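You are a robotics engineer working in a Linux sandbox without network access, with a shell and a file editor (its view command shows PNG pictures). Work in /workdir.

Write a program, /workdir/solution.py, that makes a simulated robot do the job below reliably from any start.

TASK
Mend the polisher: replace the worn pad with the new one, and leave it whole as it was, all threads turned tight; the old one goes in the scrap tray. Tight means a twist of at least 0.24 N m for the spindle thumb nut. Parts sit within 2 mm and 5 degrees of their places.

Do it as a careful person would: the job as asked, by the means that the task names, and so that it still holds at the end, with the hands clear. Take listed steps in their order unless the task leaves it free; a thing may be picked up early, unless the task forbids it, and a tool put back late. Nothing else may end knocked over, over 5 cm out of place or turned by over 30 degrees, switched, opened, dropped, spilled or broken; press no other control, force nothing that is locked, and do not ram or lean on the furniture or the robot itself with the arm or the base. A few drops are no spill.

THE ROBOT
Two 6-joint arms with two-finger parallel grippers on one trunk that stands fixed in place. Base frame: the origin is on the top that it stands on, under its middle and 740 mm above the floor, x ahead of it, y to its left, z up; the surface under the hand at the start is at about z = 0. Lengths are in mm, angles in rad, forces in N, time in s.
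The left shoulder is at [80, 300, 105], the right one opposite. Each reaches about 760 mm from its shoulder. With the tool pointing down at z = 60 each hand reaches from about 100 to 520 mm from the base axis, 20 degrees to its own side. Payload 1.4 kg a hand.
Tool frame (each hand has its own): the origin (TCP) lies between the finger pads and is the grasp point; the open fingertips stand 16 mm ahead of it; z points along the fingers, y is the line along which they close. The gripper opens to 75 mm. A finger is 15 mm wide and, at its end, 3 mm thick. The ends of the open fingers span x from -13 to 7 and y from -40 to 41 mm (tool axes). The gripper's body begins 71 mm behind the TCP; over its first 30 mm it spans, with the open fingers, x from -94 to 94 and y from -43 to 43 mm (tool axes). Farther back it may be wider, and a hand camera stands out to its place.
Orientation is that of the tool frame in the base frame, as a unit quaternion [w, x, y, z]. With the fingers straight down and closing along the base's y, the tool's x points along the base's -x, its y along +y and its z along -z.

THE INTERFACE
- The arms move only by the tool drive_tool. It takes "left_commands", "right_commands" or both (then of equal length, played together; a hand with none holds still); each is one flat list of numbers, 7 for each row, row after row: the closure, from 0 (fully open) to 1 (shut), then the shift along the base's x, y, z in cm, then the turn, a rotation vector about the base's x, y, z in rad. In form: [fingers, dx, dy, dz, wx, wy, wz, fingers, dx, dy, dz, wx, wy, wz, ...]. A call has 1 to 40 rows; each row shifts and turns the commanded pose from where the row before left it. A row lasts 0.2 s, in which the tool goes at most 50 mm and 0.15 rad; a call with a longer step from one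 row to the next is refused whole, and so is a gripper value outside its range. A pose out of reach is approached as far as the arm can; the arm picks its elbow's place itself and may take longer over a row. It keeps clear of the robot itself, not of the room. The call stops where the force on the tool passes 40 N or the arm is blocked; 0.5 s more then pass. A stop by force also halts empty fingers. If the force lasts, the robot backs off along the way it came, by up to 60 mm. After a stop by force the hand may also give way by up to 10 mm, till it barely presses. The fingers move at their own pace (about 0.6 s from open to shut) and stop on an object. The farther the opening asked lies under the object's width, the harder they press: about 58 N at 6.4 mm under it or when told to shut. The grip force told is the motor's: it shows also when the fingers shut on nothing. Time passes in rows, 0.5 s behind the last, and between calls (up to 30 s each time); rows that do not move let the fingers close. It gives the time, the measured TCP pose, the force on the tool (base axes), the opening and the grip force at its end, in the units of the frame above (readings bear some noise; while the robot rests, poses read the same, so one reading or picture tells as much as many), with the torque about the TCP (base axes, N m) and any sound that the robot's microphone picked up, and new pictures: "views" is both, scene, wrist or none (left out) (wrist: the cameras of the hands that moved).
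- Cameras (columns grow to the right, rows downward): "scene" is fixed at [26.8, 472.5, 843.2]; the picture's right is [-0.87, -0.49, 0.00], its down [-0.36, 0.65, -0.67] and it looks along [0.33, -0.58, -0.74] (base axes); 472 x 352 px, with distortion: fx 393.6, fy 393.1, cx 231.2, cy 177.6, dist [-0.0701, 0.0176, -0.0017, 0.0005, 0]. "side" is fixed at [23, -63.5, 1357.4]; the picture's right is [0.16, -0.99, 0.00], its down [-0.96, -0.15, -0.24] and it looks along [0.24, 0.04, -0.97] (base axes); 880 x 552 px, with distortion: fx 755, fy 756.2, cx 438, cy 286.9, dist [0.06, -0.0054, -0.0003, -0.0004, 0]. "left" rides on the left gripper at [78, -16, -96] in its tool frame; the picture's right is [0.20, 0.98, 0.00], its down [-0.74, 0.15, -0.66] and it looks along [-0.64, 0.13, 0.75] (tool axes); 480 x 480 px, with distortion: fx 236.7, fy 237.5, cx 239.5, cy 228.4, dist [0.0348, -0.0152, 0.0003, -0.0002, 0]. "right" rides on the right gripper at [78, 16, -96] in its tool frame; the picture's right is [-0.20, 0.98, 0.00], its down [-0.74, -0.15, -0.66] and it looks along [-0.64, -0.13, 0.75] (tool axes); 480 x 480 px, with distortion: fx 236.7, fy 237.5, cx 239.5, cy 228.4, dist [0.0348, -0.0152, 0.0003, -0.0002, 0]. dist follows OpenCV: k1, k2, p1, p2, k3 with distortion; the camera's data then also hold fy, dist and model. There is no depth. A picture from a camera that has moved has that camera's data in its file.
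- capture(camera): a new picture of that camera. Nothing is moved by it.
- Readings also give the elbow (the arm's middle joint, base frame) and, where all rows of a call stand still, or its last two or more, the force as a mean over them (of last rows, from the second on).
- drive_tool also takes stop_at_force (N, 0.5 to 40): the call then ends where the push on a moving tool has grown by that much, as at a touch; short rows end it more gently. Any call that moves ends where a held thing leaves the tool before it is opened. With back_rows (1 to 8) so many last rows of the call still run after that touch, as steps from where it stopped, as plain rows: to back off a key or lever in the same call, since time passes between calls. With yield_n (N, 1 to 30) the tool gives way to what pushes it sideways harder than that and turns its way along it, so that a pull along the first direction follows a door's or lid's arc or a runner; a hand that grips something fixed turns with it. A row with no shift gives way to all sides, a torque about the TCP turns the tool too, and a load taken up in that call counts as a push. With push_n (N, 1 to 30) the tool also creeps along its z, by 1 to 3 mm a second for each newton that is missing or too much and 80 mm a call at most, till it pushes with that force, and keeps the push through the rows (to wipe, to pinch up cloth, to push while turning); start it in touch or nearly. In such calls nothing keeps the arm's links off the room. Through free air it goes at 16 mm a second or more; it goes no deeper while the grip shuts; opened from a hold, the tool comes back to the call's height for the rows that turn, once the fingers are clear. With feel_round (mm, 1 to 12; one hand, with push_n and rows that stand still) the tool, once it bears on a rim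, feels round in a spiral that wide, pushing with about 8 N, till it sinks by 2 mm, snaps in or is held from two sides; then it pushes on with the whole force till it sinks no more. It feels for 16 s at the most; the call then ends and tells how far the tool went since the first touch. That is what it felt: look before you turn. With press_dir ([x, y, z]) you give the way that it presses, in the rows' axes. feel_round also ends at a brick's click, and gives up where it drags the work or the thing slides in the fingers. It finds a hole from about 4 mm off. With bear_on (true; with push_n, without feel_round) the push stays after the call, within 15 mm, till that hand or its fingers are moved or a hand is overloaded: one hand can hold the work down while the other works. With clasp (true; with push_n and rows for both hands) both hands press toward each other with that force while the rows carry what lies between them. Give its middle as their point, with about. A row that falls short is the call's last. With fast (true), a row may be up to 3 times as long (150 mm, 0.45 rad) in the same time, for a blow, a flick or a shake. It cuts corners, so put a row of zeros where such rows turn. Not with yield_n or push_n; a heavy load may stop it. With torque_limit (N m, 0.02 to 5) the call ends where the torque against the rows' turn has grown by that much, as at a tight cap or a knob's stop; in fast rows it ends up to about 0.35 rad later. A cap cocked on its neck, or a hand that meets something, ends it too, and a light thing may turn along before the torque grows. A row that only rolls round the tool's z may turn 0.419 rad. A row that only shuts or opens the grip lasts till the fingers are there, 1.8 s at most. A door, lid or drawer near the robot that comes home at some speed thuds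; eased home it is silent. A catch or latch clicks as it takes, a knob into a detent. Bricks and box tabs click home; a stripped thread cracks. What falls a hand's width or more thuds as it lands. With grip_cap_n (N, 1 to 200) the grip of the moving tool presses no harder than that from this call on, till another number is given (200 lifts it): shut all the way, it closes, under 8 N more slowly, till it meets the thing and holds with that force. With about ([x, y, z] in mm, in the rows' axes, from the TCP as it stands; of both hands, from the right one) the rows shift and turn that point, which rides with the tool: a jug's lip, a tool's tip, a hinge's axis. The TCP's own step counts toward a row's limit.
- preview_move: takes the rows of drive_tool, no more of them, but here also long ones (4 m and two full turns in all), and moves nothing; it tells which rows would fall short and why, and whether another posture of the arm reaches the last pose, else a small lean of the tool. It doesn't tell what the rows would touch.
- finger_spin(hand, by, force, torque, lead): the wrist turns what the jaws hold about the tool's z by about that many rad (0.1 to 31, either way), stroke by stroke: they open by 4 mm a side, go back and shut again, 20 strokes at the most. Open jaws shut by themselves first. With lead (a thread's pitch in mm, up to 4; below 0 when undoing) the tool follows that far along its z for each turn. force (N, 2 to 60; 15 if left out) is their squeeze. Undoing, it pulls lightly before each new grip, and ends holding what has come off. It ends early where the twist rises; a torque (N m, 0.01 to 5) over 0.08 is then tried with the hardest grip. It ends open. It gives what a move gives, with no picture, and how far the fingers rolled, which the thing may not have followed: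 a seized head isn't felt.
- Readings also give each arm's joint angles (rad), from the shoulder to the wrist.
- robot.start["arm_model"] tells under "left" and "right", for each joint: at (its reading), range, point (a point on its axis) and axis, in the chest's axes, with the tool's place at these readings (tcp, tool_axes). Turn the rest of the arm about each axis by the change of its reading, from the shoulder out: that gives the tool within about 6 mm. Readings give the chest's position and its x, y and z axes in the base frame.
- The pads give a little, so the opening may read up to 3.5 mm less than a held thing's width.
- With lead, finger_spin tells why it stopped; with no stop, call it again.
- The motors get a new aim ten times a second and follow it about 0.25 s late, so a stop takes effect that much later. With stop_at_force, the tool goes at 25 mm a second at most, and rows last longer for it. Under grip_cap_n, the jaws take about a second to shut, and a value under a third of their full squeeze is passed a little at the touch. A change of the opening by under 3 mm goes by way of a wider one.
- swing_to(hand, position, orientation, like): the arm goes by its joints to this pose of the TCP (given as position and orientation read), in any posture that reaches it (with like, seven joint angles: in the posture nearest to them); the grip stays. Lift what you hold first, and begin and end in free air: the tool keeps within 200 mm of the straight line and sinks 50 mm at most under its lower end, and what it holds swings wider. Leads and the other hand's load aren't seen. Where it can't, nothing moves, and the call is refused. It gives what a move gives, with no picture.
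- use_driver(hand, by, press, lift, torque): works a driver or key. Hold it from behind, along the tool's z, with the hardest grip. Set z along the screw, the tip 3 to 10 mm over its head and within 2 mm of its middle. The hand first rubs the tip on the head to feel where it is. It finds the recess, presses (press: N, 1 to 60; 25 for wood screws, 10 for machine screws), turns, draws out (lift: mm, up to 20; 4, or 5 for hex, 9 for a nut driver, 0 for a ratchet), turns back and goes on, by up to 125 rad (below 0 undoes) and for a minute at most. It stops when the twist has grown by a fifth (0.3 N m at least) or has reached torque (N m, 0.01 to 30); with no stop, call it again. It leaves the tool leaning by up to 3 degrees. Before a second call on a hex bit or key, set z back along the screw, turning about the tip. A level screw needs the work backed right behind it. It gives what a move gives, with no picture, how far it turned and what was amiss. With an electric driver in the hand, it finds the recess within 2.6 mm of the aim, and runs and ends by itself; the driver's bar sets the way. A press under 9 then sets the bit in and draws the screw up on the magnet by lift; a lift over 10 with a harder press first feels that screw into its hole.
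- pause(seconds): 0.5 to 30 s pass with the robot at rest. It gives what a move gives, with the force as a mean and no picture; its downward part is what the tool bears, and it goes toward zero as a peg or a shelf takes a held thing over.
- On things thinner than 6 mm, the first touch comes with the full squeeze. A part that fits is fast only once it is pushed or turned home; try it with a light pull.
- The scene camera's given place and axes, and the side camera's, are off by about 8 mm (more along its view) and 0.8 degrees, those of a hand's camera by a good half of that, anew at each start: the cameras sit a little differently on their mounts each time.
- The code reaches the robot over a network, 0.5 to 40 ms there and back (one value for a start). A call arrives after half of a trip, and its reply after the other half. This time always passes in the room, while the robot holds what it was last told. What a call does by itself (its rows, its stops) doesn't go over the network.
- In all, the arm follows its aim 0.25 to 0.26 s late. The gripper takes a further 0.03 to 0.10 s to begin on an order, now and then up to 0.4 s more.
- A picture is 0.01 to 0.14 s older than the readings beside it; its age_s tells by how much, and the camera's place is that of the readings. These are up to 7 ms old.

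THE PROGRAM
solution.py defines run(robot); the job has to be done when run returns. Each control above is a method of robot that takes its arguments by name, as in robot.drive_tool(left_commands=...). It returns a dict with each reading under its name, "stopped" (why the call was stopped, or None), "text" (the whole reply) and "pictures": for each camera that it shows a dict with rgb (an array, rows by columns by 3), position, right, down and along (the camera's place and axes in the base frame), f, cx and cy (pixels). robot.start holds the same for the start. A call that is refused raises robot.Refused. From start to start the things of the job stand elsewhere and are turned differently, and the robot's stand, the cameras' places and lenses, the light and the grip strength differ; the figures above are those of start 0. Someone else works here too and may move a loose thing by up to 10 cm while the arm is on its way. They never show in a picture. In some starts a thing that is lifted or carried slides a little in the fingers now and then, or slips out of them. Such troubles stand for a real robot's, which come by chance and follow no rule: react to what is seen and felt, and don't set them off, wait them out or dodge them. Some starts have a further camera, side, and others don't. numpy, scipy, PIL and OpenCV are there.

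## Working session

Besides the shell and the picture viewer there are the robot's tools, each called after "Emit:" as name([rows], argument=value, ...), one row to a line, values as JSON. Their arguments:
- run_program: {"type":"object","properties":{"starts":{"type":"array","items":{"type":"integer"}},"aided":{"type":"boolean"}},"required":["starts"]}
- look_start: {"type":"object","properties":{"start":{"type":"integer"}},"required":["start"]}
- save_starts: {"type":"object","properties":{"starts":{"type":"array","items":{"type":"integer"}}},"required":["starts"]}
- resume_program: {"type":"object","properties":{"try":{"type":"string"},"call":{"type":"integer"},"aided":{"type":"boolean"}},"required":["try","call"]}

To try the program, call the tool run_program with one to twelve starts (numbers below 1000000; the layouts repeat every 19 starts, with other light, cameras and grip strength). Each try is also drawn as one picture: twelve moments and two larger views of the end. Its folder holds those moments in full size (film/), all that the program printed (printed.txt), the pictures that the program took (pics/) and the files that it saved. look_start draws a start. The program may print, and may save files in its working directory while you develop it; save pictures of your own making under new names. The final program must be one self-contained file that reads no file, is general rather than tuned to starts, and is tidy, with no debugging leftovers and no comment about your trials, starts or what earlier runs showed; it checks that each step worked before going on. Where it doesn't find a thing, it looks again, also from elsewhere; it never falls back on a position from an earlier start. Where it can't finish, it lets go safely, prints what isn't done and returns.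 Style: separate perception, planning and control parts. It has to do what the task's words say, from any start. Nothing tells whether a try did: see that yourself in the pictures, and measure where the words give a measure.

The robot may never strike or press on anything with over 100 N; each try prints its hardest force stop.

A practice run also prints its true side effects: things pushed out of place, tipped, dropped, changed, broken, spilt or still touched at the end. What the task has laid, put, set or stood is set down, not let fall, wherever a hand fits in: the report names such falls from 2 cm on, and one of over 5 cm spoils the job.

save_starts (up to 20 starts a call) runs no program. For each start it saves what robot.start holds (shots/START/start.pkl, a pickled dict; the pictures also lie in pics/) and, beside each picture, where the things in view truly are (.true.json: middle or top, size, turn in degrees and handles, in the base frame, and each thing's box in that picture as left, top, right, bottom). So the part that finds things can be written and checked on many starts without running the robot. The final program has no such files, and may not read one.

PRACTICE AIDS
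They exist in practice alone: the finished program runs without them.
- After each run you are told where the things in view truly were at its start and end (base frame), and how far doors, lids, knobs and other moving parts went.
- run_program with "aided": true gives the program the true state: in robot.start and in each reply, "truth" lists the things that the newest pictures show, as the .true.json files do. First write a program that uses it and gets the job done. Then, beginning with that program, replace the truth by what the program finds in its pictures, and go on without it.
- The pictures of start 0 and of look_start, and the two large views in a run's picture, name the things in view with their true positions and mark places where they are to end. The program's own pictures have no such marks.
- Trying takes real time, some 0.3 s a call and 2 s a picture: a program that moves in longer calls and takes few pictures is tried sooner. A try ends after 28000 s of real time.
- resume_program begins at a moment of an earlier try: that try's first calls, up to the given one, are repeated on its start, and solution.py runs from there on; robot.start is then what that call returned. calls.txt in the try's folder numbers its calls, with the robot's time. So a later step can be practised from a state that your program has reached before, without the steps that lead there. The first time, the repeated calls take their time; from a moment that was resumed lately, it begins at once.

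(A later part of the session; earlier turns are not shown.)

```bash
cd /workdir; cat src/e_planning.py src/f_control.py
```

```text
# =============================================================================
# Planning
# =============================================================================

Solid = namedtuple("Solid", "frame half radius top wall")
Pick = namedtuple("Pick", "cost side hold yaw")
Stroke = namedtuple("Stroke", "cost side hold yaws")

SIDES = ("right", "left")
TILTS = (0.0, 0.1, 0.2, 0.32, 0.45, 0.6)
CARRY_HEIGHT, LOOK_HEIGHT = 127.0, 160.0
CRAMPED = 10.0  # the cost of a posture with next to no room
BENCH_MIDDLE = np.array([260.0, 0.0, 0.0])
SHELF_TOP, LEAFLET_LEAN = 170.0, 0.73

HAND_POINTS = np.vstack([
    grid(np.linspace(-100, 6, 8), np.linspace(-68, 68, 10), [-58]),
    grid([-100, -47, 6], [-68, 0, 68], [-80]),
    circle(8) * 33 + [-44, 0, -115],
    grid([20, 45], [-12, 12], [-95]),
    grid([68, 87, 106], [-32, -11, 11, 32], [-88, -126]),
])
WRIST_POINTS = np.vstack([circle(8)[:, [2, 0, 1]] * 33 + [x, 0, -165] for x in (-135, -90)])


def finger_points(width):
    """Points on the open fingers and on the way that their tips take in closing."""
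    corners = np.vstack([FINGER[[1, 3, 4, 5]], (-20, 4, 0), (-41, 6, -25), (-60, 12, -45), (5.5, 14, -26)])
    between = FINGER[2] + grid([0], np.linspace(-0.37, 0.37, 7) * width, [0])
    return np.vstack([between] + [(corners + [0, width / 2, 0]) * [1, side, 1] for side in (-1, 1)])


def opening_for(part):
    return min(FULL_OPENING, 2 * part.radius + 22)


def hold_for(tilt, rise):
    """A part's pose in the tool's frame, with the fingers pointing outward by tilt and ending rise above its foot."""
    axes = rotation([0, -tilt, 0]) @ np.diag([-1.0, 1.0, -1.0])
    corner = (FINGER_END[1, 0] - FINGERTIP[0]) * np.sin(tilt)
    return inverse(pose(UP * (rise + corner) - axes @ FINGERTIP, axes))


def tool_for(hold, foot, yaw):
    return upright(foot, yaw) @ inverse(hold)


def at_height(foot, height):
    return foot * FLAT + UP * height


def leaning_foot(part, frame):
    """About where the lowest point of a leaning part is, taken right under its middle."""
    return part.middle(frame) - UP * part.radius


class Room:
    """What the hands keep clear of. The shelf may begin right behind the farthest thing of the job."""

    def __init__(self, bases):
        self.solids, self.depths = {}, {}
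        self.put("trunk foot", (0, 0, 0), radius=58, top=85)
        self.put("trunk", (0, 0, 0), radius=32, top=1000)
        for side, base in bases.items():
            self.put(f"{side} shoulder", base, radius=55, top=300)

    def put(self, name, position, yaw=0.0, half=(0, 0), radius=0, top=0, wall=0):
        """A rounded box that stands on the table; with wall, only a band that far to each side of its outline."""
        self.solids[name] = Solid(inverse(upright(position * FLAT, yaw)), np.array(half), radius, top, wall)

    def note_depth(self, name, depth):
        self.depths[name] = depth

    @property
    def shelf(self):
        return max([330.0, *self.depths.values()])

    def distances(self, points, without=()):
        """How far each point is from the nearest obstacle."""
        nearest = self.shelf + LEAFLET_LEAN * np.maximum(points[..., 2] - SHELF_TOP, 0) - points[..., 0]
        for name, solid in self.solids.items():
            if name not in without:
                excess = np.abs(carry(solid.frame, points)[..., :2]) - solid.half
                aside = length(np.maximum(excess, 0)) + np.minimum(excess.max(-1), 0) - solid.radius
                aside, above = np.abs(aside) - solid.wall if solid.wall else aside, points[..., 2] - solid.top
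                gap = np.hypot(np.maximum(aside, 0), np.maximum(above, 0)) + np.minimum(np.maximum(aside, above), 0)
                nearest = np.minimum(nearest, gap)
        return nearest


class Planner:
    """Chooses hands, postures and paths that keep within the joints' ranges and clear of the room."""

    def __init__(self, tracker):
        self.tracker = tracker
        self.room = Room({side: chain.base for side, chain in tracker.chains.items()})

    def joints(self, side, frames):
        return self.tracker.chains[side].backward(np.array(frames))

    def slack(self, side, angles):
        """How far the joints are from their nearest stop; the elbow also keeps away from being straight."""
        low, high = self.tracker.chains[side].limits.T
        read = angles - self.tracker.offsets(side)
        return np.nan_to_num(np.minimum(read - low - [0, 0, 0.25, 0, 0, 0], high - read), nan=-1).min(-1)

    def clearance(self, side, angles, near_points, without=()):
        """Least distance from the room of the hand, the wrist and the given points (fingers, load) of the tool."""
        chain = self.tracker.chains[side]
        tools, wrists = (chain.forward(np.nan_to_num(angles) * [1, 1, 1, 1, 1, roll])[0] for roll in (1, 0))
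        hand, wrist, near = (points @ frames[..., :3, :3].swapaxes(-1, -2) + frames[..., None, :3, 3] for frames, points
                             in ((tools, HAND_POINTS), (wrists, WRIST_POINTS), (tools, near_points)))
        body = np.concatenate([hand, wrist], -2)
        return np.minimum(np.minimum(self.room.distances(body), body[..., 2]).min(-1),
                          self.room.distances(near, without).min(-1))

    def costs(self, side, hold, foot, yaws, width, without=()):
        """For each yaw, the cost of moving straight up and down over a foot; infinite where it can't be done."""
        top = max(CARRY_HEIGHT, foot[2])
        heights = np.linspace(foot[2], top, 2 + int((top - foot[2]) / 30))
        angles = self.joints(side, [tool_for(hold, at_height(foot, z), yaw) for yaw in yaws for z in heights])
        angles = angles.reshape(len(yaws), len(heights), 6)
        slack = self.slack(side, angles).min(1)
        costs = np.full(len(yaws), np.inf)
        able = slack > 0.02
        if able.any():
            gap, slack = self.clearance(side, angles[able], finger_points(width), without).min(1), slack[able]
            costs[able] = (3 * np.maximum(1 - gap / 25, 0) ** 2 + np.maximum(1 - slack / 0.2, 0) ** 2
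                           + 0.15 * np.abs(angles[able, 0, 5]) + CRAMPED * ((gap < 5) | (slack < 0.05)) + np.where(gap < 1, np.inf, 0))
        return costs

    def cost(self, side, hold, part, foot, yaw):
        """The cost of taking a part from a place."""
        return self.costs(side, hold, foot, [yaw], opening_for(part), self.touched(part, foot))[0]

    def yaws(self, side, foot, pitch):
        return bearing(foot - self.tracker.chains[side].base) + around(2.05, pitch)

    def best_yaw(self, side, hold, foot, width, without=()):
        yaws = self.yaws(side, foot, 0.2)
        costs = self.costs(side, hold, foot, yaws, width, without)
        return costs.min(), yaws[costs.argmin()]

    def best_goal(self, side, hold, part, goals):
        """Cost, foot and yaw for the best of the goals; earlier ones are preferred."""
        best = (np.inf, None, None)
        for rank, goal in enumerate(goals):
            if 0.1 * rank < best[0] - 0.2:
                cost, yaw = self.best_yaw(side, hold, goal, 2 * part.radius + 10, self.touched(part, goal))
                best = min(best, (cost + 0.1 * rank, goal, yaw), key=lambda option: option[0])
        return best

    def touched(self, part, foot):
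        """The solids that the fingers are meant to come close to when they hold the part there."""
        if length((foot - self.tracker.polisher()[:3, 3])[:2]) < 30:
            return part.name, "stack"
        return part.name, HOUSING.name if foot[2] > HOUSING.top - 10 else "board"

    def pick(self, part, source, goals, limit=np.inf):
        """The best hand, hold and yaw for taking a part from its place to one of the goals, or None."""
        best = Pick(limit, None, None, None)
        for tilt in TILTS if goals else ():
            for side in SIDES:
                hold, cost = hold_for(tilt, part.grip), 3.5 * tilt
                if cost < best.cost:
                    pick_cost, yaw = self.best_yaw(side, hold, source, opening_for(part), self.touched(part, source))
                    if cost + pick_cost < best.cost:
                        cost += pick_cost + self.best_goal(side, hold, part, goals)[0]
                        best = Pick(cost, side, hold, yaw) if cost < best.cost else best
        return best if best.side else None

    def tip_over(self, part, frame):
        """How to take a leaning part by its level diameter, and the hold that then brings it nearest to lying flat."""
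        foot, axis, rise = leaning_foot(part, frame), frame[:3, 2], part.radius - 8
        best, least = (None, None), np.inf
        for side, tilt, turn, new_tilt in itertools.product(SIDES, TILTS, (0, np.pi), (TILTS[0], TILTS[-1])):
            hold, yaw = hold_for(tilt, rise), bearing(axis) + turn
            flatness = abs(np.cos(np.arccos(axis[2]) + np.cos(turn) * (tilt - new_tilt)))
            cost = tilt + 12 * max(0.55 - flatness, 0)
            cost += self.cost(side, hold, part, foot, yaw) if cost < least else 0
            if cost < least:
                best, least = (Pick(cost, side, hold, yaw), hold_for(new_tilt, rise)), cost
        return best

    def stroke(self, spots):
        """The hand, hold and range of yaw with which the nut is turned best, or None.

        A hold with which the nut can also be laid on one of the spots is preferred.
        """
        foot = at_height(self.tracker.polisher()[:3, 3], NUT.seat)
        options = []
        for side in SIDES:
            yaws = self.yaws(side, foot, 0.1)
            for tilt in TILTS:
                hold = hold_for(tilt, NUT.grip)
                able = self.costs(side, hold, foot, yaws, opening_for(NUT), ("stack",)) < 1.8
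                bounds = np.flatnonzero(np.diff(np.r_[0, able, 0])).reshape(-1, 2)
                options += [Stroke(3 * tilt + 6 / (yaws[end - 1] - yaws[first]), side, hold, yaws[first:end])
                            for first, end in bounds if end - first > 5]
        options.sort(key=lambda option: option.cost)
        roomy = (option for option in options if self.best_goal(option.side, option.hold, NUT, spots)[0] < CRAMPED)
        return next(itertools.chain(roomy, options), None)

    def rest(self, side):
        """The tool's pose when the arm is drawn back out of the way."""
        base = self.tracker.chains[side].base
        return tool_for(hold_for(0.5, 0), base + (175, np.sign(base[1]) * 25, LOOK_HEIGHT), np.sign(base[1]) * 0.14)

    def viewpoint(self, side, spot, turn=0.0):
        """A pose high above the things from which the hand's camera sees the spot, or None."""
        base = self.tracker.chains[side].base
        away = (spot - base) * FLAT
        for short in (0, 40, 80, 120, 160, 200, -40, -80, -120):
            for tilt in (0.3, 0.45):
                foot, hold = at_height(spot - short * unit(away), LOOK_HEIGHT), hold_for(tilt, 0)
                yaw = bearing(away) + turn
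                if self.costs(side, hold, foot, [yaw], FULL_OPENING)[0] < 0.6:
                    return tool_for(hold, foot, yaw)
        return None

    def line(self, side, first, last):
        """Joint angles along a straight line of the tool."""
        step = step_between(first, last)
        return self.joints(side, [nudge(first, step * share) for share in np.linspace(0, 1, 3 + int(length(step) / 12))])

    def swing(self, side, first, last, near_points):
        """Joint angles from one raised posture to another, drawn in on the way as far as the room asks."""
        middle = (first + last) / 2
        tucked = np.r_[middle[0], self.joints(side, [self.rest(side)])[0, 1:5], middle[5]]
        share = np.linspace(0, 1, 25)[:, None]
        paths = [first + share * (last - first) + 4 * share * (1 - share) * pull * (tucked - middle)
                 for pull in (0, 0.15, 0.3, 0.5, 0.75, 1)]
        gaps = self.clearance(side, np.array(paths), near_points)
        wanted = min(14, gaps[0, 0] - 1, gaps[0, -1] - 1)
        return paths[np.minimum(gaps.min(1), wanted).argmax()]

    def free_spots(self, part, pictures, middle):
        """Places on bare table, the roomy ones near the given middle first."""
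        spots = grid(np.arange(60, self.room.shelf - 45, 15.0), np.arange(-450, 451, 15.0), [0.0])
        spots = spots[np.min([length(spots - chain.base) for chain in self.tracker.chains.values()], 0) > 160]
        spots = spots[self.room.distances(spots) > part.radius + 18]
        spots = spots[np.any([looks_bare(picture, spots, part.radius + 14) for picture in pictures], 0)]
        crowding = np.maximum(part.radius + 55 - self.room.distances(spots), 0)
        chosen = []
        for spot in spots[np.argsort(length(spots - middle * FLAT) + 2 * crowding)]:
            if len(chosen) < 20 and all(length(spot - other) > 35 for other in chosen):
                chosen.append(spot)
        return chosen


# =============================================================================
# Control
# =============================================================================

class Mishap(Exception):
    """A step went wrong in a way that a fresh look and another attempt may mend."""


class Slip(Mishap):
    """A part has left the fingers."""

    def __init__(self, part, place):
        super().__init__(f"the {part.name} slipped out of the fingers")
        self.part, self.place = part, place


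class Astray(Mishap):
    """The polisher has to be found anew."""


class Unfinished(Exception):
    """The job can't be taken any further."""


class Arm:
    """Moves one hand by true poses: paths of joint angles become rows of commands."""

    RUN_UP = np.array([0.018, -0.02, -0.035, 0.035, 0.035, 0.035])
    GRIP_FORCE = 30

    def __init__(self, robot, planner, side):
        self.robot, self.planner, self.tracker, self.side = robot, planner, planner.tracker, side
        self.chain = self.tracker.chains[side]
        self.reading = robot.start
        self.closure = 0.0
        self.load = self.hold = self.aim = None

    @property
    def pose(self):
        return self.tracker.tool(self.side)

    @property
    def width(self):
        return self.reading[f"{self.side}_width"]

    @property
    def foot(self):
        """Where the foot of the held part is."""
        return (self.pose @ self.hold)[:3, 3]

    @property
    def aimed(self):
        """The pose that the hand strives for: its own, unless it bears on something."""
        return self.pose if self.aim is None else self.aim

    @property
    def lowest(self):
        """Height of the load's foot, or else of the fingertips."""
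        return self.foot[2] if self.load else carry(self.pose, FINGER_END)[:, 2].min()

    @property
    def twist(self):
        """The torque with which the hand turns clockwise, as seen from above."""
        return self.reading[f"{self.side}_moment"][2]

    def grips(self, part):
        return abs(self.width + 0.7 - 2 * part.radius) < 2.2

    def drive(self, steps, closure=None, **options):
        """Play rows of [shift, turn]; fail on a stop that wasn't asked for and on a lost load."""
        self.closure = self.closure if closure is None else closure
        rows = [[self.closure, *step[:3] / 10, *step[3:]] for step in np.array(steps, float)]
        for first in range(0, len(rows), 40):
            commands = {f"{self.side}_commands": [float(value) for value in np.ravel(rows[first:first + 40])]}
            try:
                self.reading = self.robot.drive_tool(**commands, **options)
            except self.robot.Refused as refusal:
                self.aim = None
                raise Mishap(f"a move was refused: {refusal}") from refusal
            self.tracker.note(self.reading)
            if self.load and self.width < 2 * self.load.radius - 5:
                slip, self.load, self.aim = Slip(self.load, self.foot), None, None
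                raise slip
            if self.reading["stopped"]:
                self.aim = None
                if "torque" in self.reading["stopped"]:
                    return
                raise Mishap(f"the {self.side} arm was stopped: {self.reading['stopped']}")

    def rows(self, path, shift=42.0, turn=0.14):
        """Rows that follow a path of true joint angles, easing in and out, at most shift and turn a row."""
        if np.isnan(path).any():
            raise Mishap(f"the {self.side} arm doesn't reach that far")
        read = path - self.tracker.offsets(self.side)
        frames = self.chain.forward(read)[0]
        steps = np.array([step_between(a, b) for a, b in zip(frames, frames[1:])])
        covered = np.r_[0, np.cumsum(np.maximum(length(steps[:, :3]) / shift, length(steps[:, 3:]) / turn) + 1e-9)]
        count = int(np.ceil(covered[-1] + 1.35))
        pace = np.minimum(1, np.minimum(0.6 + np.arange(count), 0.3 + 0.4 * np.arange(count)[::-1]))
        marks = np.r_[0, np.cumsum(pace)] / pace.sum() * covered[-1]
        frames = self.chain.forward(np.stack([np.interp(marks, covered, joint) for joint in read.T], 1))[0]
        return [step_between(a, b) for a, b in zip(frames, frames[1:])]

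    def move(self, target, shift=42.0, bearing_on=False):
        """Go straight to a pose. A hand that bears on something keeps striving for it."""
        rows = self.rows(self.planner.line(self.side, self.aimed, target), shift)
        self.aim = target if bearing_on else None
        self.drive(rows)

    def settle(self, target, tolerance=0.6, tries=3):
        """Come to a pose from above, each joint from its usual side, so that friction and play repeat themselves."""
        for _ in range(tries):
            first, last = self.planner.joints(self.side, [self.aimed, target])
            self.aim = None
            over = last + self.RUN_UP
            self.drive(self.rows(np.linspace(first, over, 5)) + self.rows(np.linspace(over, last, 3), 9.0))
            if self.pose[2, 3] - target[2, 3] > 7:
                self.aim = target
                raise Mishap(f"something is in the way of the {self.side} hand")
            if self.miss(target) < tolerance:
                return

    def miss(self, target):
        step = step_between(self.pose, target)
        return length(step * [1, 1, 0.6, 40, 40, 15])

    def rise(self):
        """Go straight up till the fingertips and the load clear everything on the table."""
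        if self.lowest < CARRY_HEIGHT - 4:
            self.move(pose(self.aimed[:3, 3] * FLAT + UP * (self.pose[2, 3] + CARRY_HEIGHT - self.lowest), self.aimed[:3, :3]))

    def swing(self, target):
        """Go from one raised pose to another."""
        near = finger_points(self.width)
        if self.load:
            near = np.vstack([near, carry(self.hold, part_points(self.load))])
        first, last = self.planner.joints(self.side, [self.aimed, target])
        self.aim = None
        self.drive(self.rows(self.planner.swing(self.side, first, last, near)))

    def press_down(self, depth):
        """Aim lower by depth; how much of it the hand was kept from going."""
        target = raised(self.aimed, -depth)
        self.move(target, 6.0, bearing_on=True)
        return self.pose[2, 3] - target[2, 3]

    def touch_down(self, height):
        """Lower the hand till it bears lightly on something at about the given height; whether it found that."""
        lag = self.press_down(self.lowest - height + 4)
        while lag < 2.8 and self.lowest > height - 8:
            lag = self.press_down(3)
        if lag > 3.5:
            self.press_down(2 - lag)
        return lag >= 2.8

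    def pull(self):
        """Pull up lightly; whether the hand came up. If it didn't, the pull is taken back."""
        before, level = self.pose, self.aimed
        self.move(raised(level, self.pose[2, 3] - level[2, 3] + 13), bearing_on=True)
        if self.pose[2, 3] - before[2, 3] > 5:
            return True
        self.move(level, bearing_on=True)
        return False

    def turn(self, path, pace, **options):
        """Follow a path of joint angles with at most pace (rad) a row, and keep striving for its end."""
        rows = self.rows(np.vstack([self.planner.joints(self.side, [self.aimed]), path]), turn=pace)
        self.aim = self.chain.forward(path[-1])[0]
        self.drive(rows, fast=pace > 0.15, **options)

    def open(self, width=FULL_OPENING):
        self.load = None
        if abs(self.width - width) > 2:
            self.drive([np.zeros(6)], 1 - width / FULL_OPENING)

    def shut_on(self, part, force=GRIP_FORCE, tries=1):
        """Grip the part. If the fingers meet the wider thing under it, they try again a little higher."""
        for left in reversed(range(tries)):
            self.drive([np.zeros(6)], 1.0, grip_cap_n=force)
            if self.grips(part):
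                return True
            too_wide = self.width > 2 * part.radius
            self.open(opening_for(part))
            if not (left and too_wide):
                break
            self.settle(raised(self.pose, 2.5), tries=1)
        return False

    def picture(self):
        """A picture from the hand's camera, placed by the tracker, with the gripper masked."""
        picture = Picture(self.robot.capture(camera=self.side)["pictures"][self.side])
        mount = self.tracker.mounts[self.side]
        picture.open = picture.without([carry(inverse(mount), cover) for cover in gripper_covers(self.width)])
        picture.camera = self.pose @ mount
        return picture


class Hands:
    """Both arms. One works at a time while the other is drawn back."""

    def __init__(self, robot, planner):
        self.planner = planner
        self.arms = {side: Arm(robot, planner, side) for side in SIDES}
        self.working = self.arms[SIDES[0]]

    def use(self, side):
        if self.working.side != side:
            self.withdraw()
        self.working = self.arms[side]
        return self.working

    def withdraw(self):
        self.working.rise()
        self.working.swing(self.planner.rest(self.working.side))

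    def hover(self, hold, foot, yaw):
        self.working.rise()
        self.working.swing(tool_for(hold, at_height(foot, CARRY_HEIGHT), yaw))
```

```bash
cd /workdir; sed -n 1,300p src/g_job.py
```

```text
# =============================================================================
# The job
# =============================================================================

class Bench:
    """Where the things are, kept in step with the planner's room."""

    def __init__(self, planner):
        self.tracker, self.room = planner.tracker, planner.room
        self.stack = {part: part.seat for part in OLD_STACK}
        self.lying, self.leaning, self.last_seen = {}, {}, {}
        self.tray = self.board = None
        self.nut_threaded, self.nut_tight = True, False

    def on_axis(self, height):
        return at_height(self.tracker.polisher()[:3, 3], height)

    def foot(self, part):
        return self.on_axis(self.stack[part]) if part in self.stack else self.lying.get(part)

    def stacked(self):
        return tuple(sorted(self.stack, key=self.stack.get))

    def stack_top(self, without=None):
        return max([NEW_PAD.seat] + [part.seat + part.height for part in self.stack if part is not without])

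    def scrapped(self):
        return WORN_PAD in self.lying and self.in_tray(self.lying[WORN_PAD], WORN_PAD.radius - 6)

    def forget(self, part):
        if self.foot(part) is not None:
            self.last_seen[part] = self.foot(part)
        self.stack.pop(part, None)
        self.lying.pop(part, None)
        self.room.solids.pop(part.name, None)

    def note_stacked(self, part, height):
        self.forget(part)
        self.stack[part] = height

    def note_lying(self, part, foot):
        self.forget(part)
        self.lying[part] = foot
        self.room.put(part.name, foot, radius=part.radius, top=foot[2] + part.height)

    def note_polisher(self):
        middle = self.on_axis(0)
        self.room.put(HOUSING.name, middle, self.tracker.state[2], np.subtract(HOUSING.half, 8), 8, HOUSING.top + 1)
        self.room.put("stack", middle, radius=28, top=SPINDLE_TIP)
        self.room.note_depth(HOUSING.name, middle[0] + HOUSING.half[0] + 1)

    def note_tray(self, place):
        for part, foot in list(self.lying.items()):
            if self.tray is not None and self.in_tray(foot):
                self.note_lying(part, foot + (place - self.tray[:3, 3]) * FLAT)
        self.tray = upright(place * FLAT, place[2])
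        self.room.put(TRAY.name, place, place[2], np.subtract(TRAY.half, 2), top=TRAY.top, wall=4)
        self.room.put("tray floor", place, place[2], TRAY.half, top=-20)
        self.room.note_depth(TRAY.name, place[0] + TRAY.half[0] + 8.5)

    def note_neighbour(self, place):
        self.room.put(NEIGHBOUR.name, place, 0, NEIGHBOUR.half, 8, NEIGHBOUR.top + 5)
        self.room.note_depth(NEIGHBOUR.name, place[0] + NEIGHBOUR.half[0])

    def note_board(self, middle):
        self.board = middle * FLAT
        self.room.put("board", middle, radius=70, top=BOARD_TOP)
        self.room.note_depth("board", middle[0] + 45)

    def in_tray(self, points, margin=0.0):
        return (np.abs(carry(inverse(self.tray), points)[..., :2]) < np.subtract(TRAY.half, 4 + margin)).all(-1)

    def feet_around(self, part, middle, reach):
        """Points at which a loose part could stand, on whatever lies under them."""
        feet = middle * FLAT + grid(around(reach, 2.5), around(reach, 2.5), [0])
        feet = feet[(length(feet - middle * FLAT) <= reach) & (feet[:, 0] > 20) & (feet[:, 0] < self.room.shelf + 30)
                    & (length(feet - self.on_axis(0)) > COLLAR_RADIUS)]
        for other, foot in self.lying.items():
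            if other is not part:
                feet = feet[length(feet - foot * FLAT) > other.radius + part.radius - 6]
        if self.board is not None:
            feet[length(feet - self.board) < 56, 2] = BOARD_TOP
        if self.tray is not None:
            feet[self.in_tray(feet), 2] = TRAY_FLOOR
        overhang = (np.abs(carry(inverse(self.tracker.polisher()), feet)[:, :2]) - HOUSING.half).max(1)
        feet[overhang < 6, 2] = HOUSING.top
        return feet

    def supports_around(self, part, middle, reach):
        """Points over which a part could lean: those on which it could stand, and those beside the spindle."""
        beside = grid(around(22, 2), around(22, 2), [0])
        return np.vstack([self.feet_around(part, middle, reach), self.on_axis(self.stack_top()) + beside[length(beside) > 8]])


class Scout:
    """Moves the cameras about and keeps the bench up to date."""

    def __init__(self, robot, hands, bench):
        self.robot, self.hands, self.bench = robot, hands, bench
        self.planner, self.tracker = hands.planner, bench.tracker
        self.overviews = []

    def look(self, needs_polisher=False):
        """A picture from the working hand; the housing in it refines the hand's pose."""
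        arm = self.hands.working
        picture = arm.picture()
        covers = [part_points(part, height) for part, height in self.bench.stack.items()]
        covers.append(np.vstack([circle(8) * 18 + UP * NEW_PAD.seat, circle(8) * 5 + UP * SPINDLE_TIP]))
        if arm.load:
            covers.append(carry(inverse(self.tracker.polisher()) @ arm.pose @ arm.hold, part_points(arm.load) * 1.1))
        if self.tracker.observe(picture, arm.side, covers):
            self.bench.note_polisher()
        elif needs_polisher:
            raise Astray("the polisher isn't seen where it was")
        return picture

    def fixed_views(self):
        cameras = [name for name in ("side", "scene") if name in self.robot.start["pictures"]]
        return [Picture(self.robot.capture(camera=name)["pictures"][name]) for name in cameras]

    def hand_views(self, spot=None):
        """Pictures from above, one viewpoint after another: of the given spot, then of the whole bench."""
        arms = [self.hands.working] if self.hands.working.load else self.hands.arms.values()
        for arm in sorted(arms, key=lambda arm: 0 if spot is None else length(spot - arm.chain.base)):
            mirror = np.sign(arm.chain.base[1])
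            views = [(spot, turn) for turn in (0, 0.7, -0.7) if spot is not None]
            views += [(np.array([x, y * mirror, 0.0]), 0) for x, y in ((300, 230), (330, 80), (190, 120), (220, -30))]
            for middle, turn in views:
                view = self.planner.viewpoint(arm.side, middle, turn)
                if view is not None:
                    self.hands.use(arm.side).rise()
                    arm.swing(view)
                    yield self.look()

    def survey(self):
        """Find the polisher, the tray and the new pad, and learn how each hand truly stands."""
        for side, arm in self.hands.arms.items():
            first, first_width = Picture(self.robot.start["pictures"][side]), arm.width
            arm.move(raised(arm.pose, max(CARRY_HEIGHT - arm.lowest, 10)))
            arm.swing(self.planner.rest(side))
            arm.open()
            second = Picture(self.robot.capture(camera=side)["pictures"][side])
            self.tracker.mounts[side] = fit_mount([first, second], [first_width, arm.width], self.tracker.mounts[side])
        fixed = self.fixed_views()
        self.locate_polisher(fixed, SIDES[::-1])
        for picture in fixed:
            align_camera(picture, self.tracker.state[:3])
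        self.overviews = fixed + self.overviews
        self.bench.note_tray(self.find_block(TRAY, self.overviews))
        neighbour = best_block(NEIGHBOUR, self.overviews)
        if neighbour is not None:
            self.bench.note_neighbour(neighbour)
        self.find(NEW_PAD, self.overviews)
        self.bench.note_board(self.bench.foot(NEW_PAD))
        self.bench.note_lying(NEW_PAD, at_height(self.bench.board, BOARD_TOP))

    def locate_polisher(self, pictures, sides):
        """Find the polisher roughly, then let each of the given hands see it from two viewpoints."""
        self.tracker.guess_polisher(self.find_block(HOUSING, pictures))
        self.bench.note_polisher()
        for side in sides:
            arm, seen = self.hands.use(side), []
            for turn in np.array([0, 0.5, -0.5, 0.25, -0.25]) * np.sign(arm.chain.base[1]):
                view = self.planner.viewpoint(side, self.bench.on_axis(0), turn) if len(seen) < 2 else None
                if view is not None:
                    arm.rise()
                    arm.swing(view)
                    with suppress(Astray):
                        seen.append(self.look(needs_polisher=True))
            if not seen:
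                raise Unfinished(f"the {side} hand's camera doesn't find the polisher")
            self.overviews += seen

    def find_block(self, block, pictures, near=None):
        """A box's place, from the given pictures or else from new ones."""
        for batch in itertools.chain([pictures], ([picture] for picture in self.hand_views(near))):
            place = best_block(block, batch)
            if place is not None:
                return place
        raise Unfinished(f"the {block.name} is nowhere to be seen")

    def sight(self, part, picture, middle, reach):
        """Merit and foot of the likeliest place of a loose part around a point."""
        return find_part(picture, part, self.bench.feet_around(part, middle, reach), 5, 4 if part is NEW_PAD else 1.5)

    def sight_leaning(self, part, pictures, middle):
        """The pose in which two of the pictures show a part leaning near a point, or None."""
        supports = self.bench.supports_around(part, middle, 180)
        return agreed_pose(part, [find_leaning(picture, part, supports) for picture in pictures])

    def spot(self, part, middle, reach):
        """Whether a new picture shows a loose part around a point; notes its place, and the tray's if that is near."""
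        picture = self.look()
        tray = best_block(TRAY, [picture]) if length((middle - self.bench.tray[:3, 3]) * FLAT) < reach + 90 else None
        if tray is not None:
            self.bench.note_tray(tray)
        merit, foot = self.sight(part, picture, middle, reach)
        if merit > part.merit:
            self.bench.note_lying(part, foot)
        return merit > part.merit

    def on_spindle(self, part, picture):
        """Whether the part is seen on the spindle, above what is there already; notes its height."""
        feet = self.bench.on_axis(0) + grid([0], [0], np.arange(self.bench.stack_top(part) - 1.5, SPINDLE_TIP - 3, 1.5))
        merit, foot = find_part(picture, part, feet, 0.7, 2)
        if merit < 0.25 or length(foot - self.bench.on_axis(foot[2])) > 3:
            return False
        self.bench.note_stacked(part, foot[2])
        return True

    def find(self, part, pictures=()):
        """Look for a part all over the bench, from one place after another till the sighting is sure."""
        self.bench.forget(part)
        last, best, seen = self.bench.last_seen.get(part), (0.0, None), []
        for picture in itertools.chain(pictures, self.hand_views(last)):
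            if last is not None and self.on_spindle(part, picture):
                return
            best = max(best, self.sight(part, picture, BENCH_MIDDLE, 480), key=merit_of)
            if best[0] > part.merit + 0.2:
                return self.bench.note_lying(part, best[1])
            seen.append(picture)
        frame = None if last is None else self.sight_leaning(part, seen, last)
        if frame is not None:
            self.bench.leaning[part] = frame
        elif best[0] > part.merit:
            self.bench.note_lying(part, best[1])
        else:
            raise Unfinished(f"the {part.name} is nowhere to be seen")

    def check_tray(self, picture):
        """Note the tray's place anew; whether the given picture showed it, so that the hand could stay where it is."""
        place = best_block(TRAY, [picture])
        self.bench.note_tray(self.find_block(TRAY, [], self.bench.tray[:3, 3]) if place is None else place)
        return place is not None

    def check_load(self, picture):
        """See how the held part sits in the fingers now, and mask it in the picture."""
        arm = self.hands.working
        prior = spread(2, 1.5, 1.2, 0.02, 0.02, 0.001)
        fits = []
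        for slid in ((0, 0, 0), (5, 0, 0), (-5, 0, 0), (0, 0, -4), (10, 0, 0), (-10, 0, 0)):
            if not fits or max(share for _, share in fits) < 0.65:
                fits.append(fit_part(picture, arm.load, arm.pose @ arm.hold @ pose(slid), prior, (9, 6, 4, 3, 2, 2)))
        frame, share = max(fits, key=lambda fit: fit[1])
        if share > 0.45:
            arm.hold = inverse(arm.pose) @ frame
        picture.open = picture.without([carry(inverse(picture.camera) @ arm.pose @ arm.hold, part_points(arm.load))])


class Carrier:
    """Picks parts up and sets them down on the table, in the tray or on the spindle."""

    def __init__(self, scout):
        self.scout, self.hands, self.bench, self.planner = scout, scout.hands, scout.bench, scout.planner
        self.parked = {}

    def goals(self, part):
        """Where the part belongs now, and places on the table for the time being."""
        bench = self.bench
        below = tuple(other for other in bench.stacked() if other is not part)
        goals = []
        if part is WORN_PAD:
            goals = [at_height(bench.tray[:3, 3], TRAY_FLOOR) - (nearer, 0, 0) for nearer in (0, 10, 18)]
        elif part not in bench.stack and bench.scrapped() and (*below, part) == NEW_STACK[:len(below) + 1]:
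            goals = [bench.on_axis(part.seat)]
        return goals, self.planner.free_spots(part, self.scout.overviews, (goals or [bench.on_axis(0)])[0])

    def plan(self, part):
        """How to take a part: for where it belongs, or for a stop on the table if that leaves much more room."""
        source, (goals, spots) = self.bench.foot(part), self.goals(part)
        direct = self.planner.pick(part, source, goals)
        if direct and length(source - self.parked.get(part, np.inf)) < 30:
            return direct
        return self.planner.pick(part, source, spots, direct.cost - 6 if direct else np.inf) or direct

    def reach(self, part, plan, foot):
        """Bring the planned hand over a part, open."""
        if plan is None:
            raise Unfinished(f"no hand can get at the {part.name}")
        arm = self.hands.use(plan.side)
        arm.rise()
        arm.open(opening_for(part))
        self.hands.hover(plan.hold, foot, plan.yaw)
        return arm

    def pick(self, part):
        """Take a part up, unless it turns out to lie elsewhere."""
        bench, plan = self.bench, self.plan(part)
        arm = self.reach(part, plan, bench.foot(part))
        if part in bench.stack:
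            self.scout.look(needs_polisher=True)
        elif not self.approach(arm, part, plan):
            return
        foot = bench.foot(part)
        by_touch = part.height < 20 and foot[2] < 20
        arm.settle(raised(tool_for(plan.hold, foot, plan.yaw), 4 * by_touch), tolerance=1.2)
        if by_touch and arm.touch_down(foot[2]):
            bench.note_lying(part, at_height(foot, arm.lowest))
```

```bash
cd /workdir; sed -n 301,600p src/g_job.py
```

```text
        self.grasp(arm, part, plan)

    def approach(self, arm, part, plan):
        """Come down over a loose part, looking on the way; whether the plan still suits what is seen."""
        planned = self.bench.foot(part)

        def suits():
            foot = self.bench.foot(part)
            cost = self.planner.cost(plan.side, plan.hold, part, foot, plan.yaw)
            return length((foot - planned) * FLAT) < 15 and cost < plan.cost + 2

        seen = self.scout.spot(part, planned, 125)
        if seen and suits():
            arm.settle(raised(tool_for(plan.hold, self.bench.foot(part), plan.yaw), part.height + 6), tries=1)
            if not self.scout.spot(part, planned, 60):
                arm.rise()
                seen = self.scout.spot(part, planned, 125)
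        if not seen:
            self.bench.forget(part)
        return seen and suits()

    def lay_flat(self, part):
        """Take a part that leans or stands on its edge, and set it on the table so that it tips onto its face."""
        frame = self.bench.leaning.pop(part)
        plan, tipping_hold = self.planner.tip_over(part, frame)
        arm = self.reach(part, plan, leaning_foot(part, frame))
        seen, share = fit_part(self.scout.look(), part, frame, spread(4, 4, 4, 0.1, 0.1, 0.001), (6, 4, 3, 2, 2))
        arm.settle(tool_for(plan.hold, leaning_foot(part, seen if share > 0.65 else frame), plan.yaw), tolerance=1.2)
        if not arm.shut_on(part):
            raise Mishap(f"the fingers didn't close on the {part.name}")
        arm.load, arm.hold = part, tipping_hold
        self.deliver(for_good=False)

    def grasp(self, arm, part, plan):
        foot = self.bench.foot(part)
        if not arm.shut_on(part, tries=1 if part in self.bench.lying else 3):
            if part in self.bench.lying:
                self.bench.forget(part)
            raise Mishap(f"the fingers didn't close on the {part.name}")
        seen = inverse(arm.pose) @ upright(foot, plan.yaw)
        if part in self.bench.stack and not arm.pull():
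            self.bench.nut_threaded |= part is NUT
            arm.open(opening_for(part))
            raise Mishap(f"the {part.name} doesn't come up")
        arm.load, arm.hold = part, nudge(plan.hold, step_between(plan.hold, seen) * [1, 0, 1, 0, 1, 0])
        self.bench.forget(part)

    def deliver(self, for_good=True):
        """Bring the held part to where it belongs if this hand can, else to the table."""
        arm = self.hands.working
        part = arm.load
        goals, spots = self.goals(part)
        for places in (goals if for_good else [], spots):
            cost, foot, yaw = self.planner.best_goal(arm.side, arm.hold, part, places)
            if cost < np.inf:
                self.hands.hover(arm.hold, foot, yaw)
                self.bench.last_seen[part] = self.parked[part] = foot
                if foot[2] > HOUSING.top:
                    return self.put_on_spindle(arm, part, yaw)
                return self.set_down(arm, part, foot, yaw)
        raise Unfinished(f"there is no place within reach for the {part.name}")

    def set_down(self, arm, part, foot, yaw):
        into_tray, picture = self.bench.in_tray(foot), self.scout.look()
        self.scout.check_load(picture)
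        if into_tray and not (self.scout.check_tray(picture) and self.bench.in_tray(foot, part.radius + 2)):
            return
        arm.settle(tool_for(arm.hold, foot + UP * 8, yaw), tolerance=2.5, tries=2)
        arm.touch_down(foot[2])
        foot = at_height(arm.foot, foot[2])
        if abs(arm.lowest - foot[2]) > 9:
            raise Mishap(f"the {part.name} doesn't come to rest on a flat place")
        arm.open(2 * part.radius + 10)
        arm.rise()
        self.scout.spot(part, foot, 25)

    def put_on_spindle(self, arm, part, yaw):
        bench = self.bench
        for aside in ((0, 0), (1.8, 0), (-1.8, 0), (0, 1.5), (0, -1.5), (3.4, 0), (-3.4, 0)):
            for attempt in range(4):
                self.scout.check_load(self.scout.look(needs_polisher=True))
                target = tool_for(arm.hold, carry(upright(bench.on_axis(SPINDLE_TIP + 4), yaw), (*aside, 0)), yaw)
                if attempt and arm.miss(target) < 0.8:
                    break
                arm.settle(target)
            arm.press_down(arm.lowest - SPINDLE_TIP + 8)
            if arm.lowest < SPINDLE_TIP - 3:
                break
            arm.move(target)
        else:
            raise Mishap(f"the {part.name} doesn't go over the spindle")
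        seat = THREAD_TOP if part is NUT else part.seat
        arm.touch_down(seat)
        if arm.lowest > seat + 3 and arm.press_down(6) and arm.lowest > seat + 4:
            raise Mishap(f"the {part.name} sticks on the spindle")
        arm.open(opening_for(part))
        arm.rise()
        self.scout.on_spindle(part, self.scout.look())


class Turner:
    """Works the nut along its thread, stroke by stroke."""

    RUNNING_GRIP, HARD_GRIP = 24, 55
    SEATED, ENOUGH, TIGHT = 0.2, 0.45, 0.56  # N m as read; the readings may be 0.2 off
    MOST_TURN = 75.0  # twice the thread's length

    def __init__(self, scout):
        self.scout, self.hands, self.bench, self.planner = scout, scout.hands, scout.bench, scout.planner
        self.stroke = None

    def tool(self, yaw):
        return tool_for(self.stroke.hold, self.bench.foot(NUT), yaw)

    def reach(self, direction, spots=()):
        """Bring a hand over the nut; returns it and the yaws of a stroke in the given direction."""
        self.stroke = self.planner.stroke(spots)
        if self.stroke is None:
            raise Unfinished("no hand can turn the nut")
        arm, yaws = self.hands.use(self.stroke.side), self.stroke.yaws[::direction]
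        arm.rise()
        arm.open(opening_for(NUT))
        self.hands.hover(self.stroke.hold, self.bench.foot(NUT), yaws[0])
        self.scout.look(needs_polisher=True)
        return arm, yaws

    def grip(self, arm, yaw, force):
        arm.settle(self.tool(yaw), tolerance=1.5, tries=2)
        if not arm.shut_on(NUT, force, tries=3):
            raise Mishap("the fingers didn't close on the nut")

    def wind(self, arm, yaws, push=0.0, **options):
        """Turn the gripped nut through the yaws, following it up or down its thread."""
        rise = THREAD_PITCH * (yaws[-1] - yaws[0]) / (2 * np.pi)
        self.bench.stack[NUT] = np.clip(self.bench.stack[NUT] + rise, NUT.seat, THREAD_TOP)
        arm.turn(self.planner.joints(arm.side, [raised(self.tool(yaw), -push) for yaw in yaws[1:]]), 0.28, **options)

    def wind_back(self, arm, yaws):
        """Let go and return to the first of the yaws."""
        now = np.argmin([length(step_between(arm.pose, self.tool(yaw))[3:]) for yaw in yaws])
        arm.open(opening_for(NUT))
        arm.turn(self.planner.joints(arm.side, [raised(self.tool(yaw), 2) for yaw in yaws[now::-1]]), 0.36)

    def unscrew(self):
        """Turn the nut till a light pull lifts it; it is then in the fingers."""
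        bench = self.bench
        arm, yaws = self.reach(1, self.planner.free_spots(NUT, self.scout.overviews, bench.on_axis(0)))
        bench.nut_tight, stiff = False, True
        for _ in range(int(self.MOST_TURN / np.ptp(yaws))):
            self.grip(arm, yaws[0], self.HARD_GRIP if stiff else self.RUNNING_GRIP)
            self.wind(arm, yaws)
            stiff = arm.twist < -self.SEATED
            hold = inverse(arm.pose) @ upright(bench.on_axis(THREAD_TOP), yaws[-1])
            if bench.stack[NUT] > THREAD_TOP - 0.5 and arm.pull():
                arm.load, arm.hold, bench.nut_threaded = NUT, hold, False
                return bench.forget(NUT)
            self.wind_back(arm, yaws)
        raise Mishap("the nut doesn't come off its thread")

    def screw_on(self):
        """Run the nut down till it meets the flange, and tighten it. A nut that binds above its seat is taken off again."""
        bench = self.bench
        arm, yaws = self.reach(-1)
        bench.nut_threaded, wanted = True, self.TIGHT
        for _ in range(int(self.MOST_TURN / np.ptp(yaws))):
            self.grip(arm, yaws[0], self.RUNNING_GRIP)
            self.wind(arm, yaws, push=2.5, torque_limit=self.SEATED)
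            seated = arm.reading["stopped"] or bench.stack[NUT] == NUT.seat and arm.twist > self.SEATED
            self.wind_back(arm, yaws)
            if seated:
                twist = self.tighten(arm, yaws)
                if twist > wanted:
                    break
                wanted = max(wanted - 0.05 * (twist > self.ENOUGH), self.ENOUGH)
                self.wind_back(arm, yaws)
        else:
            raise Mishap("the nut doesn't get tight")
        arm.open(opening_for(NUT))
        arm.rise()
        bench.nut_tight = True
        if self.scout.on_spindle(NUT, self.scout.look()) and bench.stack[NUT] > NUT.seat + 3:
            self.unscrew()

    def tighten(self, arm, yaws):
        """Turn on in small steps with a hard grip; returns the greatest twist that two readings in a row showed."""
        self.grip(arm, yaws[0], self.HARD_GRIP)
        twists = [0.0]
        for yaw in np.arange(yaws[0], yaws[-1], -0.05)[1:25]:
            if twists[-1] > self.TIGHT:
                arm.drive([np.zeros(6)])
            else:
                arm.move(self.tool(yaw), bearing_on=True)
            twists.append(arm.twist)
            if min(twists[-2:]) > self.TIGHT or len(twists) > 10 and twists[-1] < self.SEATED:
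                break
        return np.minimum(twists[:-1], twists[1:]).max()


class Job:
    """Does whatever the state of the bench calls for next, so that a mishap only costs a step."""

    def __init__(self, robot):
        planner = Planner(Tracker(robot.start))
        self.hands, self.bench = Hands(robot, planner), Bench(planner)
        self.scout = Scout(robot, self.hands, self.bench)
        self.carrier, self.turner = Carrier(self.scout), Turner(self.scout)

    def next_step(self):
        bench, stack = self.bench, self.bench.stacked()
        missing = [part for part in (WORN_PAD, *NEW_STACK) if bench.foot(part) is None]
        if self.hands.working.load:
            return self.carrier.deliver
        if bench.leaning:
            return partial(self.carrier.lay_flat, next(iter(bench.leaning)))
        if missing:
            return partial(self.scout.find, missing[0])
        if stack != NEW_STACK[:len(stack)]:
            return self.turner.unscrew if bench.nut_threaded else partial(self.carrier.pick, stack[-1])
        if not bench.scrapped():
            return partial(self.carrier.pick, WORN_PAD)
        if stack != NEW_STACK:
            return partial(self.carrier.pick, NEW_STACK[len(stack)])
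        return None if bench.nut_tight else self.turner.screw_on

    def recover(self, mishap):
        arm = self.hands.working
        if not arm.load and arm.closure == 1:
            arm.open(max(arm.width + 10, opening_for(NUT)))
        arm.rise()
        if isinstance(mishap, Slip):
            self.bench.last_seen[mishap.part] = mishap.place * FLAT
        if isinstance(mishap, Astray):
            self.hands.withdraw()
            self.scout.locate_polisher(self.scout.fixed_views(), [arm.side])
        elif arm.load:
            self.carrier.deliver(for_good=False)

    def mend(self):
        self.scout.survey()
        mishap = None
        for _ in range(48):
            try:
                if mishap:
                    self.recover(mishap)
                mishap, step = None, self.next_step()
                if step is None:
                    return
                step()
            except Mishap as error:
                print(f"Trying again: {error}.")
                mishap = error
        raise Unfinished("too many steps went wrong")

    def clear_hands(self):
        with suppress(Mishap, Unfinished):
            if self.hands.working.load:
                self.carrier.deliver(for_good=False)
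        with suppress(Mishap):
            self.hands.working.open(max(self.hands.working.width, opening_for(NUT)))
            self.hands.withdraw()

    def undone(self):
        bench = self.bench
        checks = {"the worn pad isn't in the scrap tray": bench.scrapped(),
                  **{f"the {part.name} isn't on the spindle": part in bench.stack for part in NEW_STACK},
                  "the nut hasn't been tightened": bench.nut_tight}
        return [words for words, done in checks.items() if not done]


def run(robot):
    job = Job(robot)
    try:
        job.mend()
    except (Mishap, Unfinished) as error:
        print(f"Giving up: {error}.")
    job.clear_hands()
    print(f"Not done: {'; '.join(job.undone())}." if job.undone() else "The polisher is mended.")
```

```bash
cd /workdir; grep -n "range(120)\|range(48)" solution.py; tail -n 85 solution.py | head -60; cat dev/sm.sh dev/tr.sh; ls runs | tail -20
```

```text
1684:        for _ in range(120):
    if isinstance(v,Stroke): return f"<{v.side} tilt{np.arccos(min(1,-v.hold[2,2])):.2f} {v.yaws[0]:.1f}..{v.yaws[-1]:.1f}>"
    if type(v) is tuple: return ' '.join(map(_short,v))
    if isinstance(v,np.ndarray): return str(v) if v.size<=6 else (str(v[:3,3]) if v.shape==(4,4) else '')
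    if isinstance(v,(float,np.floating)): return f'{v:.2f}'
    if isinstance(v,(int,str,bool,np.bool_)) or v is None: return str(v)
    return ''
def _wrap(cls,name,pre=False,extra=None):
    if not hasattr(cls,name): return
    f=getattr(cls,name)
    @_ft.wraps(f)
    def g(s,*a,**k):
        if pre: say(f'== {name}',*map(_short,a))
        st=extra(s,a,None) if extra else None
        try: r=f(s,*a,**k)
        except (Mishap,Unfinished) as e:
            if not getattr(e,'said',0): say('!!',name,repr(e)); e.said=1
            raise
        if not pre: say(f'   {name}',*map(_short,a),'->',_short(r),extra(s,a,st) if extra else '')
        return r
    setattr(cls,name,g)
_D=[1,1,1,57.3,57.3,57.3]
_fo=fit_outline
def fit_outline(*a):
    fit_outline.last=_fo(*a); return fit_outline.last
def _obs(s,a,st):
    now=inverse(s.polisher())@s.tool(a[1])
    return now if st is None else f'share {fit_outline.last.share:.2f} moved {step_between(st,now)*_D} pol {s.state[:2]}'
def _load(s,a,st):
    arm=s.hands.working
    return arm.hold if st is None else f'moved {step_between(st,arm.hold)*_D} foot-axis {arm.foot-s.bench.on_axis(0)}'
_wrap(Tracker,'observe',extra=_obs); _wrap(Scout,'check_load',extra=_load)
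_wrap(Arm,'settle',extra=lambda s,a,st:0 if st is None else f'miss {step_between(s.pose,a[0])*_D}')
_wrap(Arm,'press_down',extra=lambda s,a,st:0 if st is None else f'low {s.lowest:.1f}')
_wrap(Arm,'pull'); _wrap(Arm,'shut_on',extra=lambda s,a,st:0 if st is None else f'low {s.lowest:.1f}')
for _n in('pick','stroke'): _wrap(Planner,_n)
_wrap(Scout,'sight'); _wrap(Scout,'sight_leaning'); _wrap(Planner,'tip_over')
_wrap(Turner,'tighten')
_wrap(Scout,'on_spindle',extra=lambda s,a,st:0 if st is None else f'share {fit_outline.last.share:.2f} z {s.bench.stack.get(a[0],0):.1f}')
_wrap(Bench,'note_tray')
for _c,_ns in((Scout,'survey locate_polisher find'),(Carrier,'pick lay_flat set_down put_on_spindle'),(Turner,'unscrew screw_on'),(Job,'recover clear_hands'),(Hands,'withdraw')):
    for _n in _ns.split(): _wrap(_c,_n,pre=True)
_ji=Job.__init__
def _init(s,robot): _ji(s,robot); Job.it=s
Job.__init__=_init
_run=run
def run(robot):
    spy=Spy(robot); t0=_time.process_time()
    try:
        _run(spy)
        if 'experiment' in globals(): experiment(Job.it,spy)
    except Exception: say(_tb.format_exc()); print(_tb.format_exc()[-700:])
    finally:
        _pk.dump(_LOG,open('log.pkl','wb')); open('trace.txt','w').write('\n'.join(_TXT)+'\n')
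        print('cpu',round(_time.process_time()-t0))


# ---- dev only: let parts fall on the way, to practise the recovery
_DROP=globals().get('_DROP',{'clamp flange':7})
_left=dict(_DROP); _rng=None
_swing=Arm.swing
#!/bin/bash
# sm.sh NNN : short summary of a batch
for d in /workdir/runs/$1_start*; do t=$d/trace.txt
echo "${d##*start}: picks $(grep -c '^== pick' $t) finds $(grep -c '^== find' $t) tight $(grep '^   tighten' $t | sed 's/.*-> //' | tr -d '\n') z$(grep 'on_spindle thumb' $t | tail -1 | sed 's/.*-> //; s/share.*z//') ins$(awk '/^== /{f=0} /^== put_on/{f=1; printf " |"} f&&/press_down/&&$2>9{printf " %.0f",$6}' $t) strokes $(grep -c 'shut_on thumb' $t) $(grep '^   stroke' $t | tail -1 | sed 's/.*-> //')"; done
#!/bin/bash
# tr.sh run pattern before after
grep -B${3:-5} -A${4:-8} -- "$2" /workdir/runs/$1/trace.txt | sed "s/{'camera': //; s/^ *//; s/\.0,/,/g; s/\.0\]/]/g; s/stopped in row/STOP/; s/; the commanded pose is now the measured one//; s/ F=\[[^]]*, / Fz=/; s/'//g" | cut -c1-${5:-190}
014_start104
014_start105
014_start106
014_start107
014_start108
014_start109
014_start110
014_start111
015_start0
015_start1
015_start10
015_start11
015_start2
015_start3
015_start4
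015_start5
015_start6
015_start7
015_start8
015_start9
```

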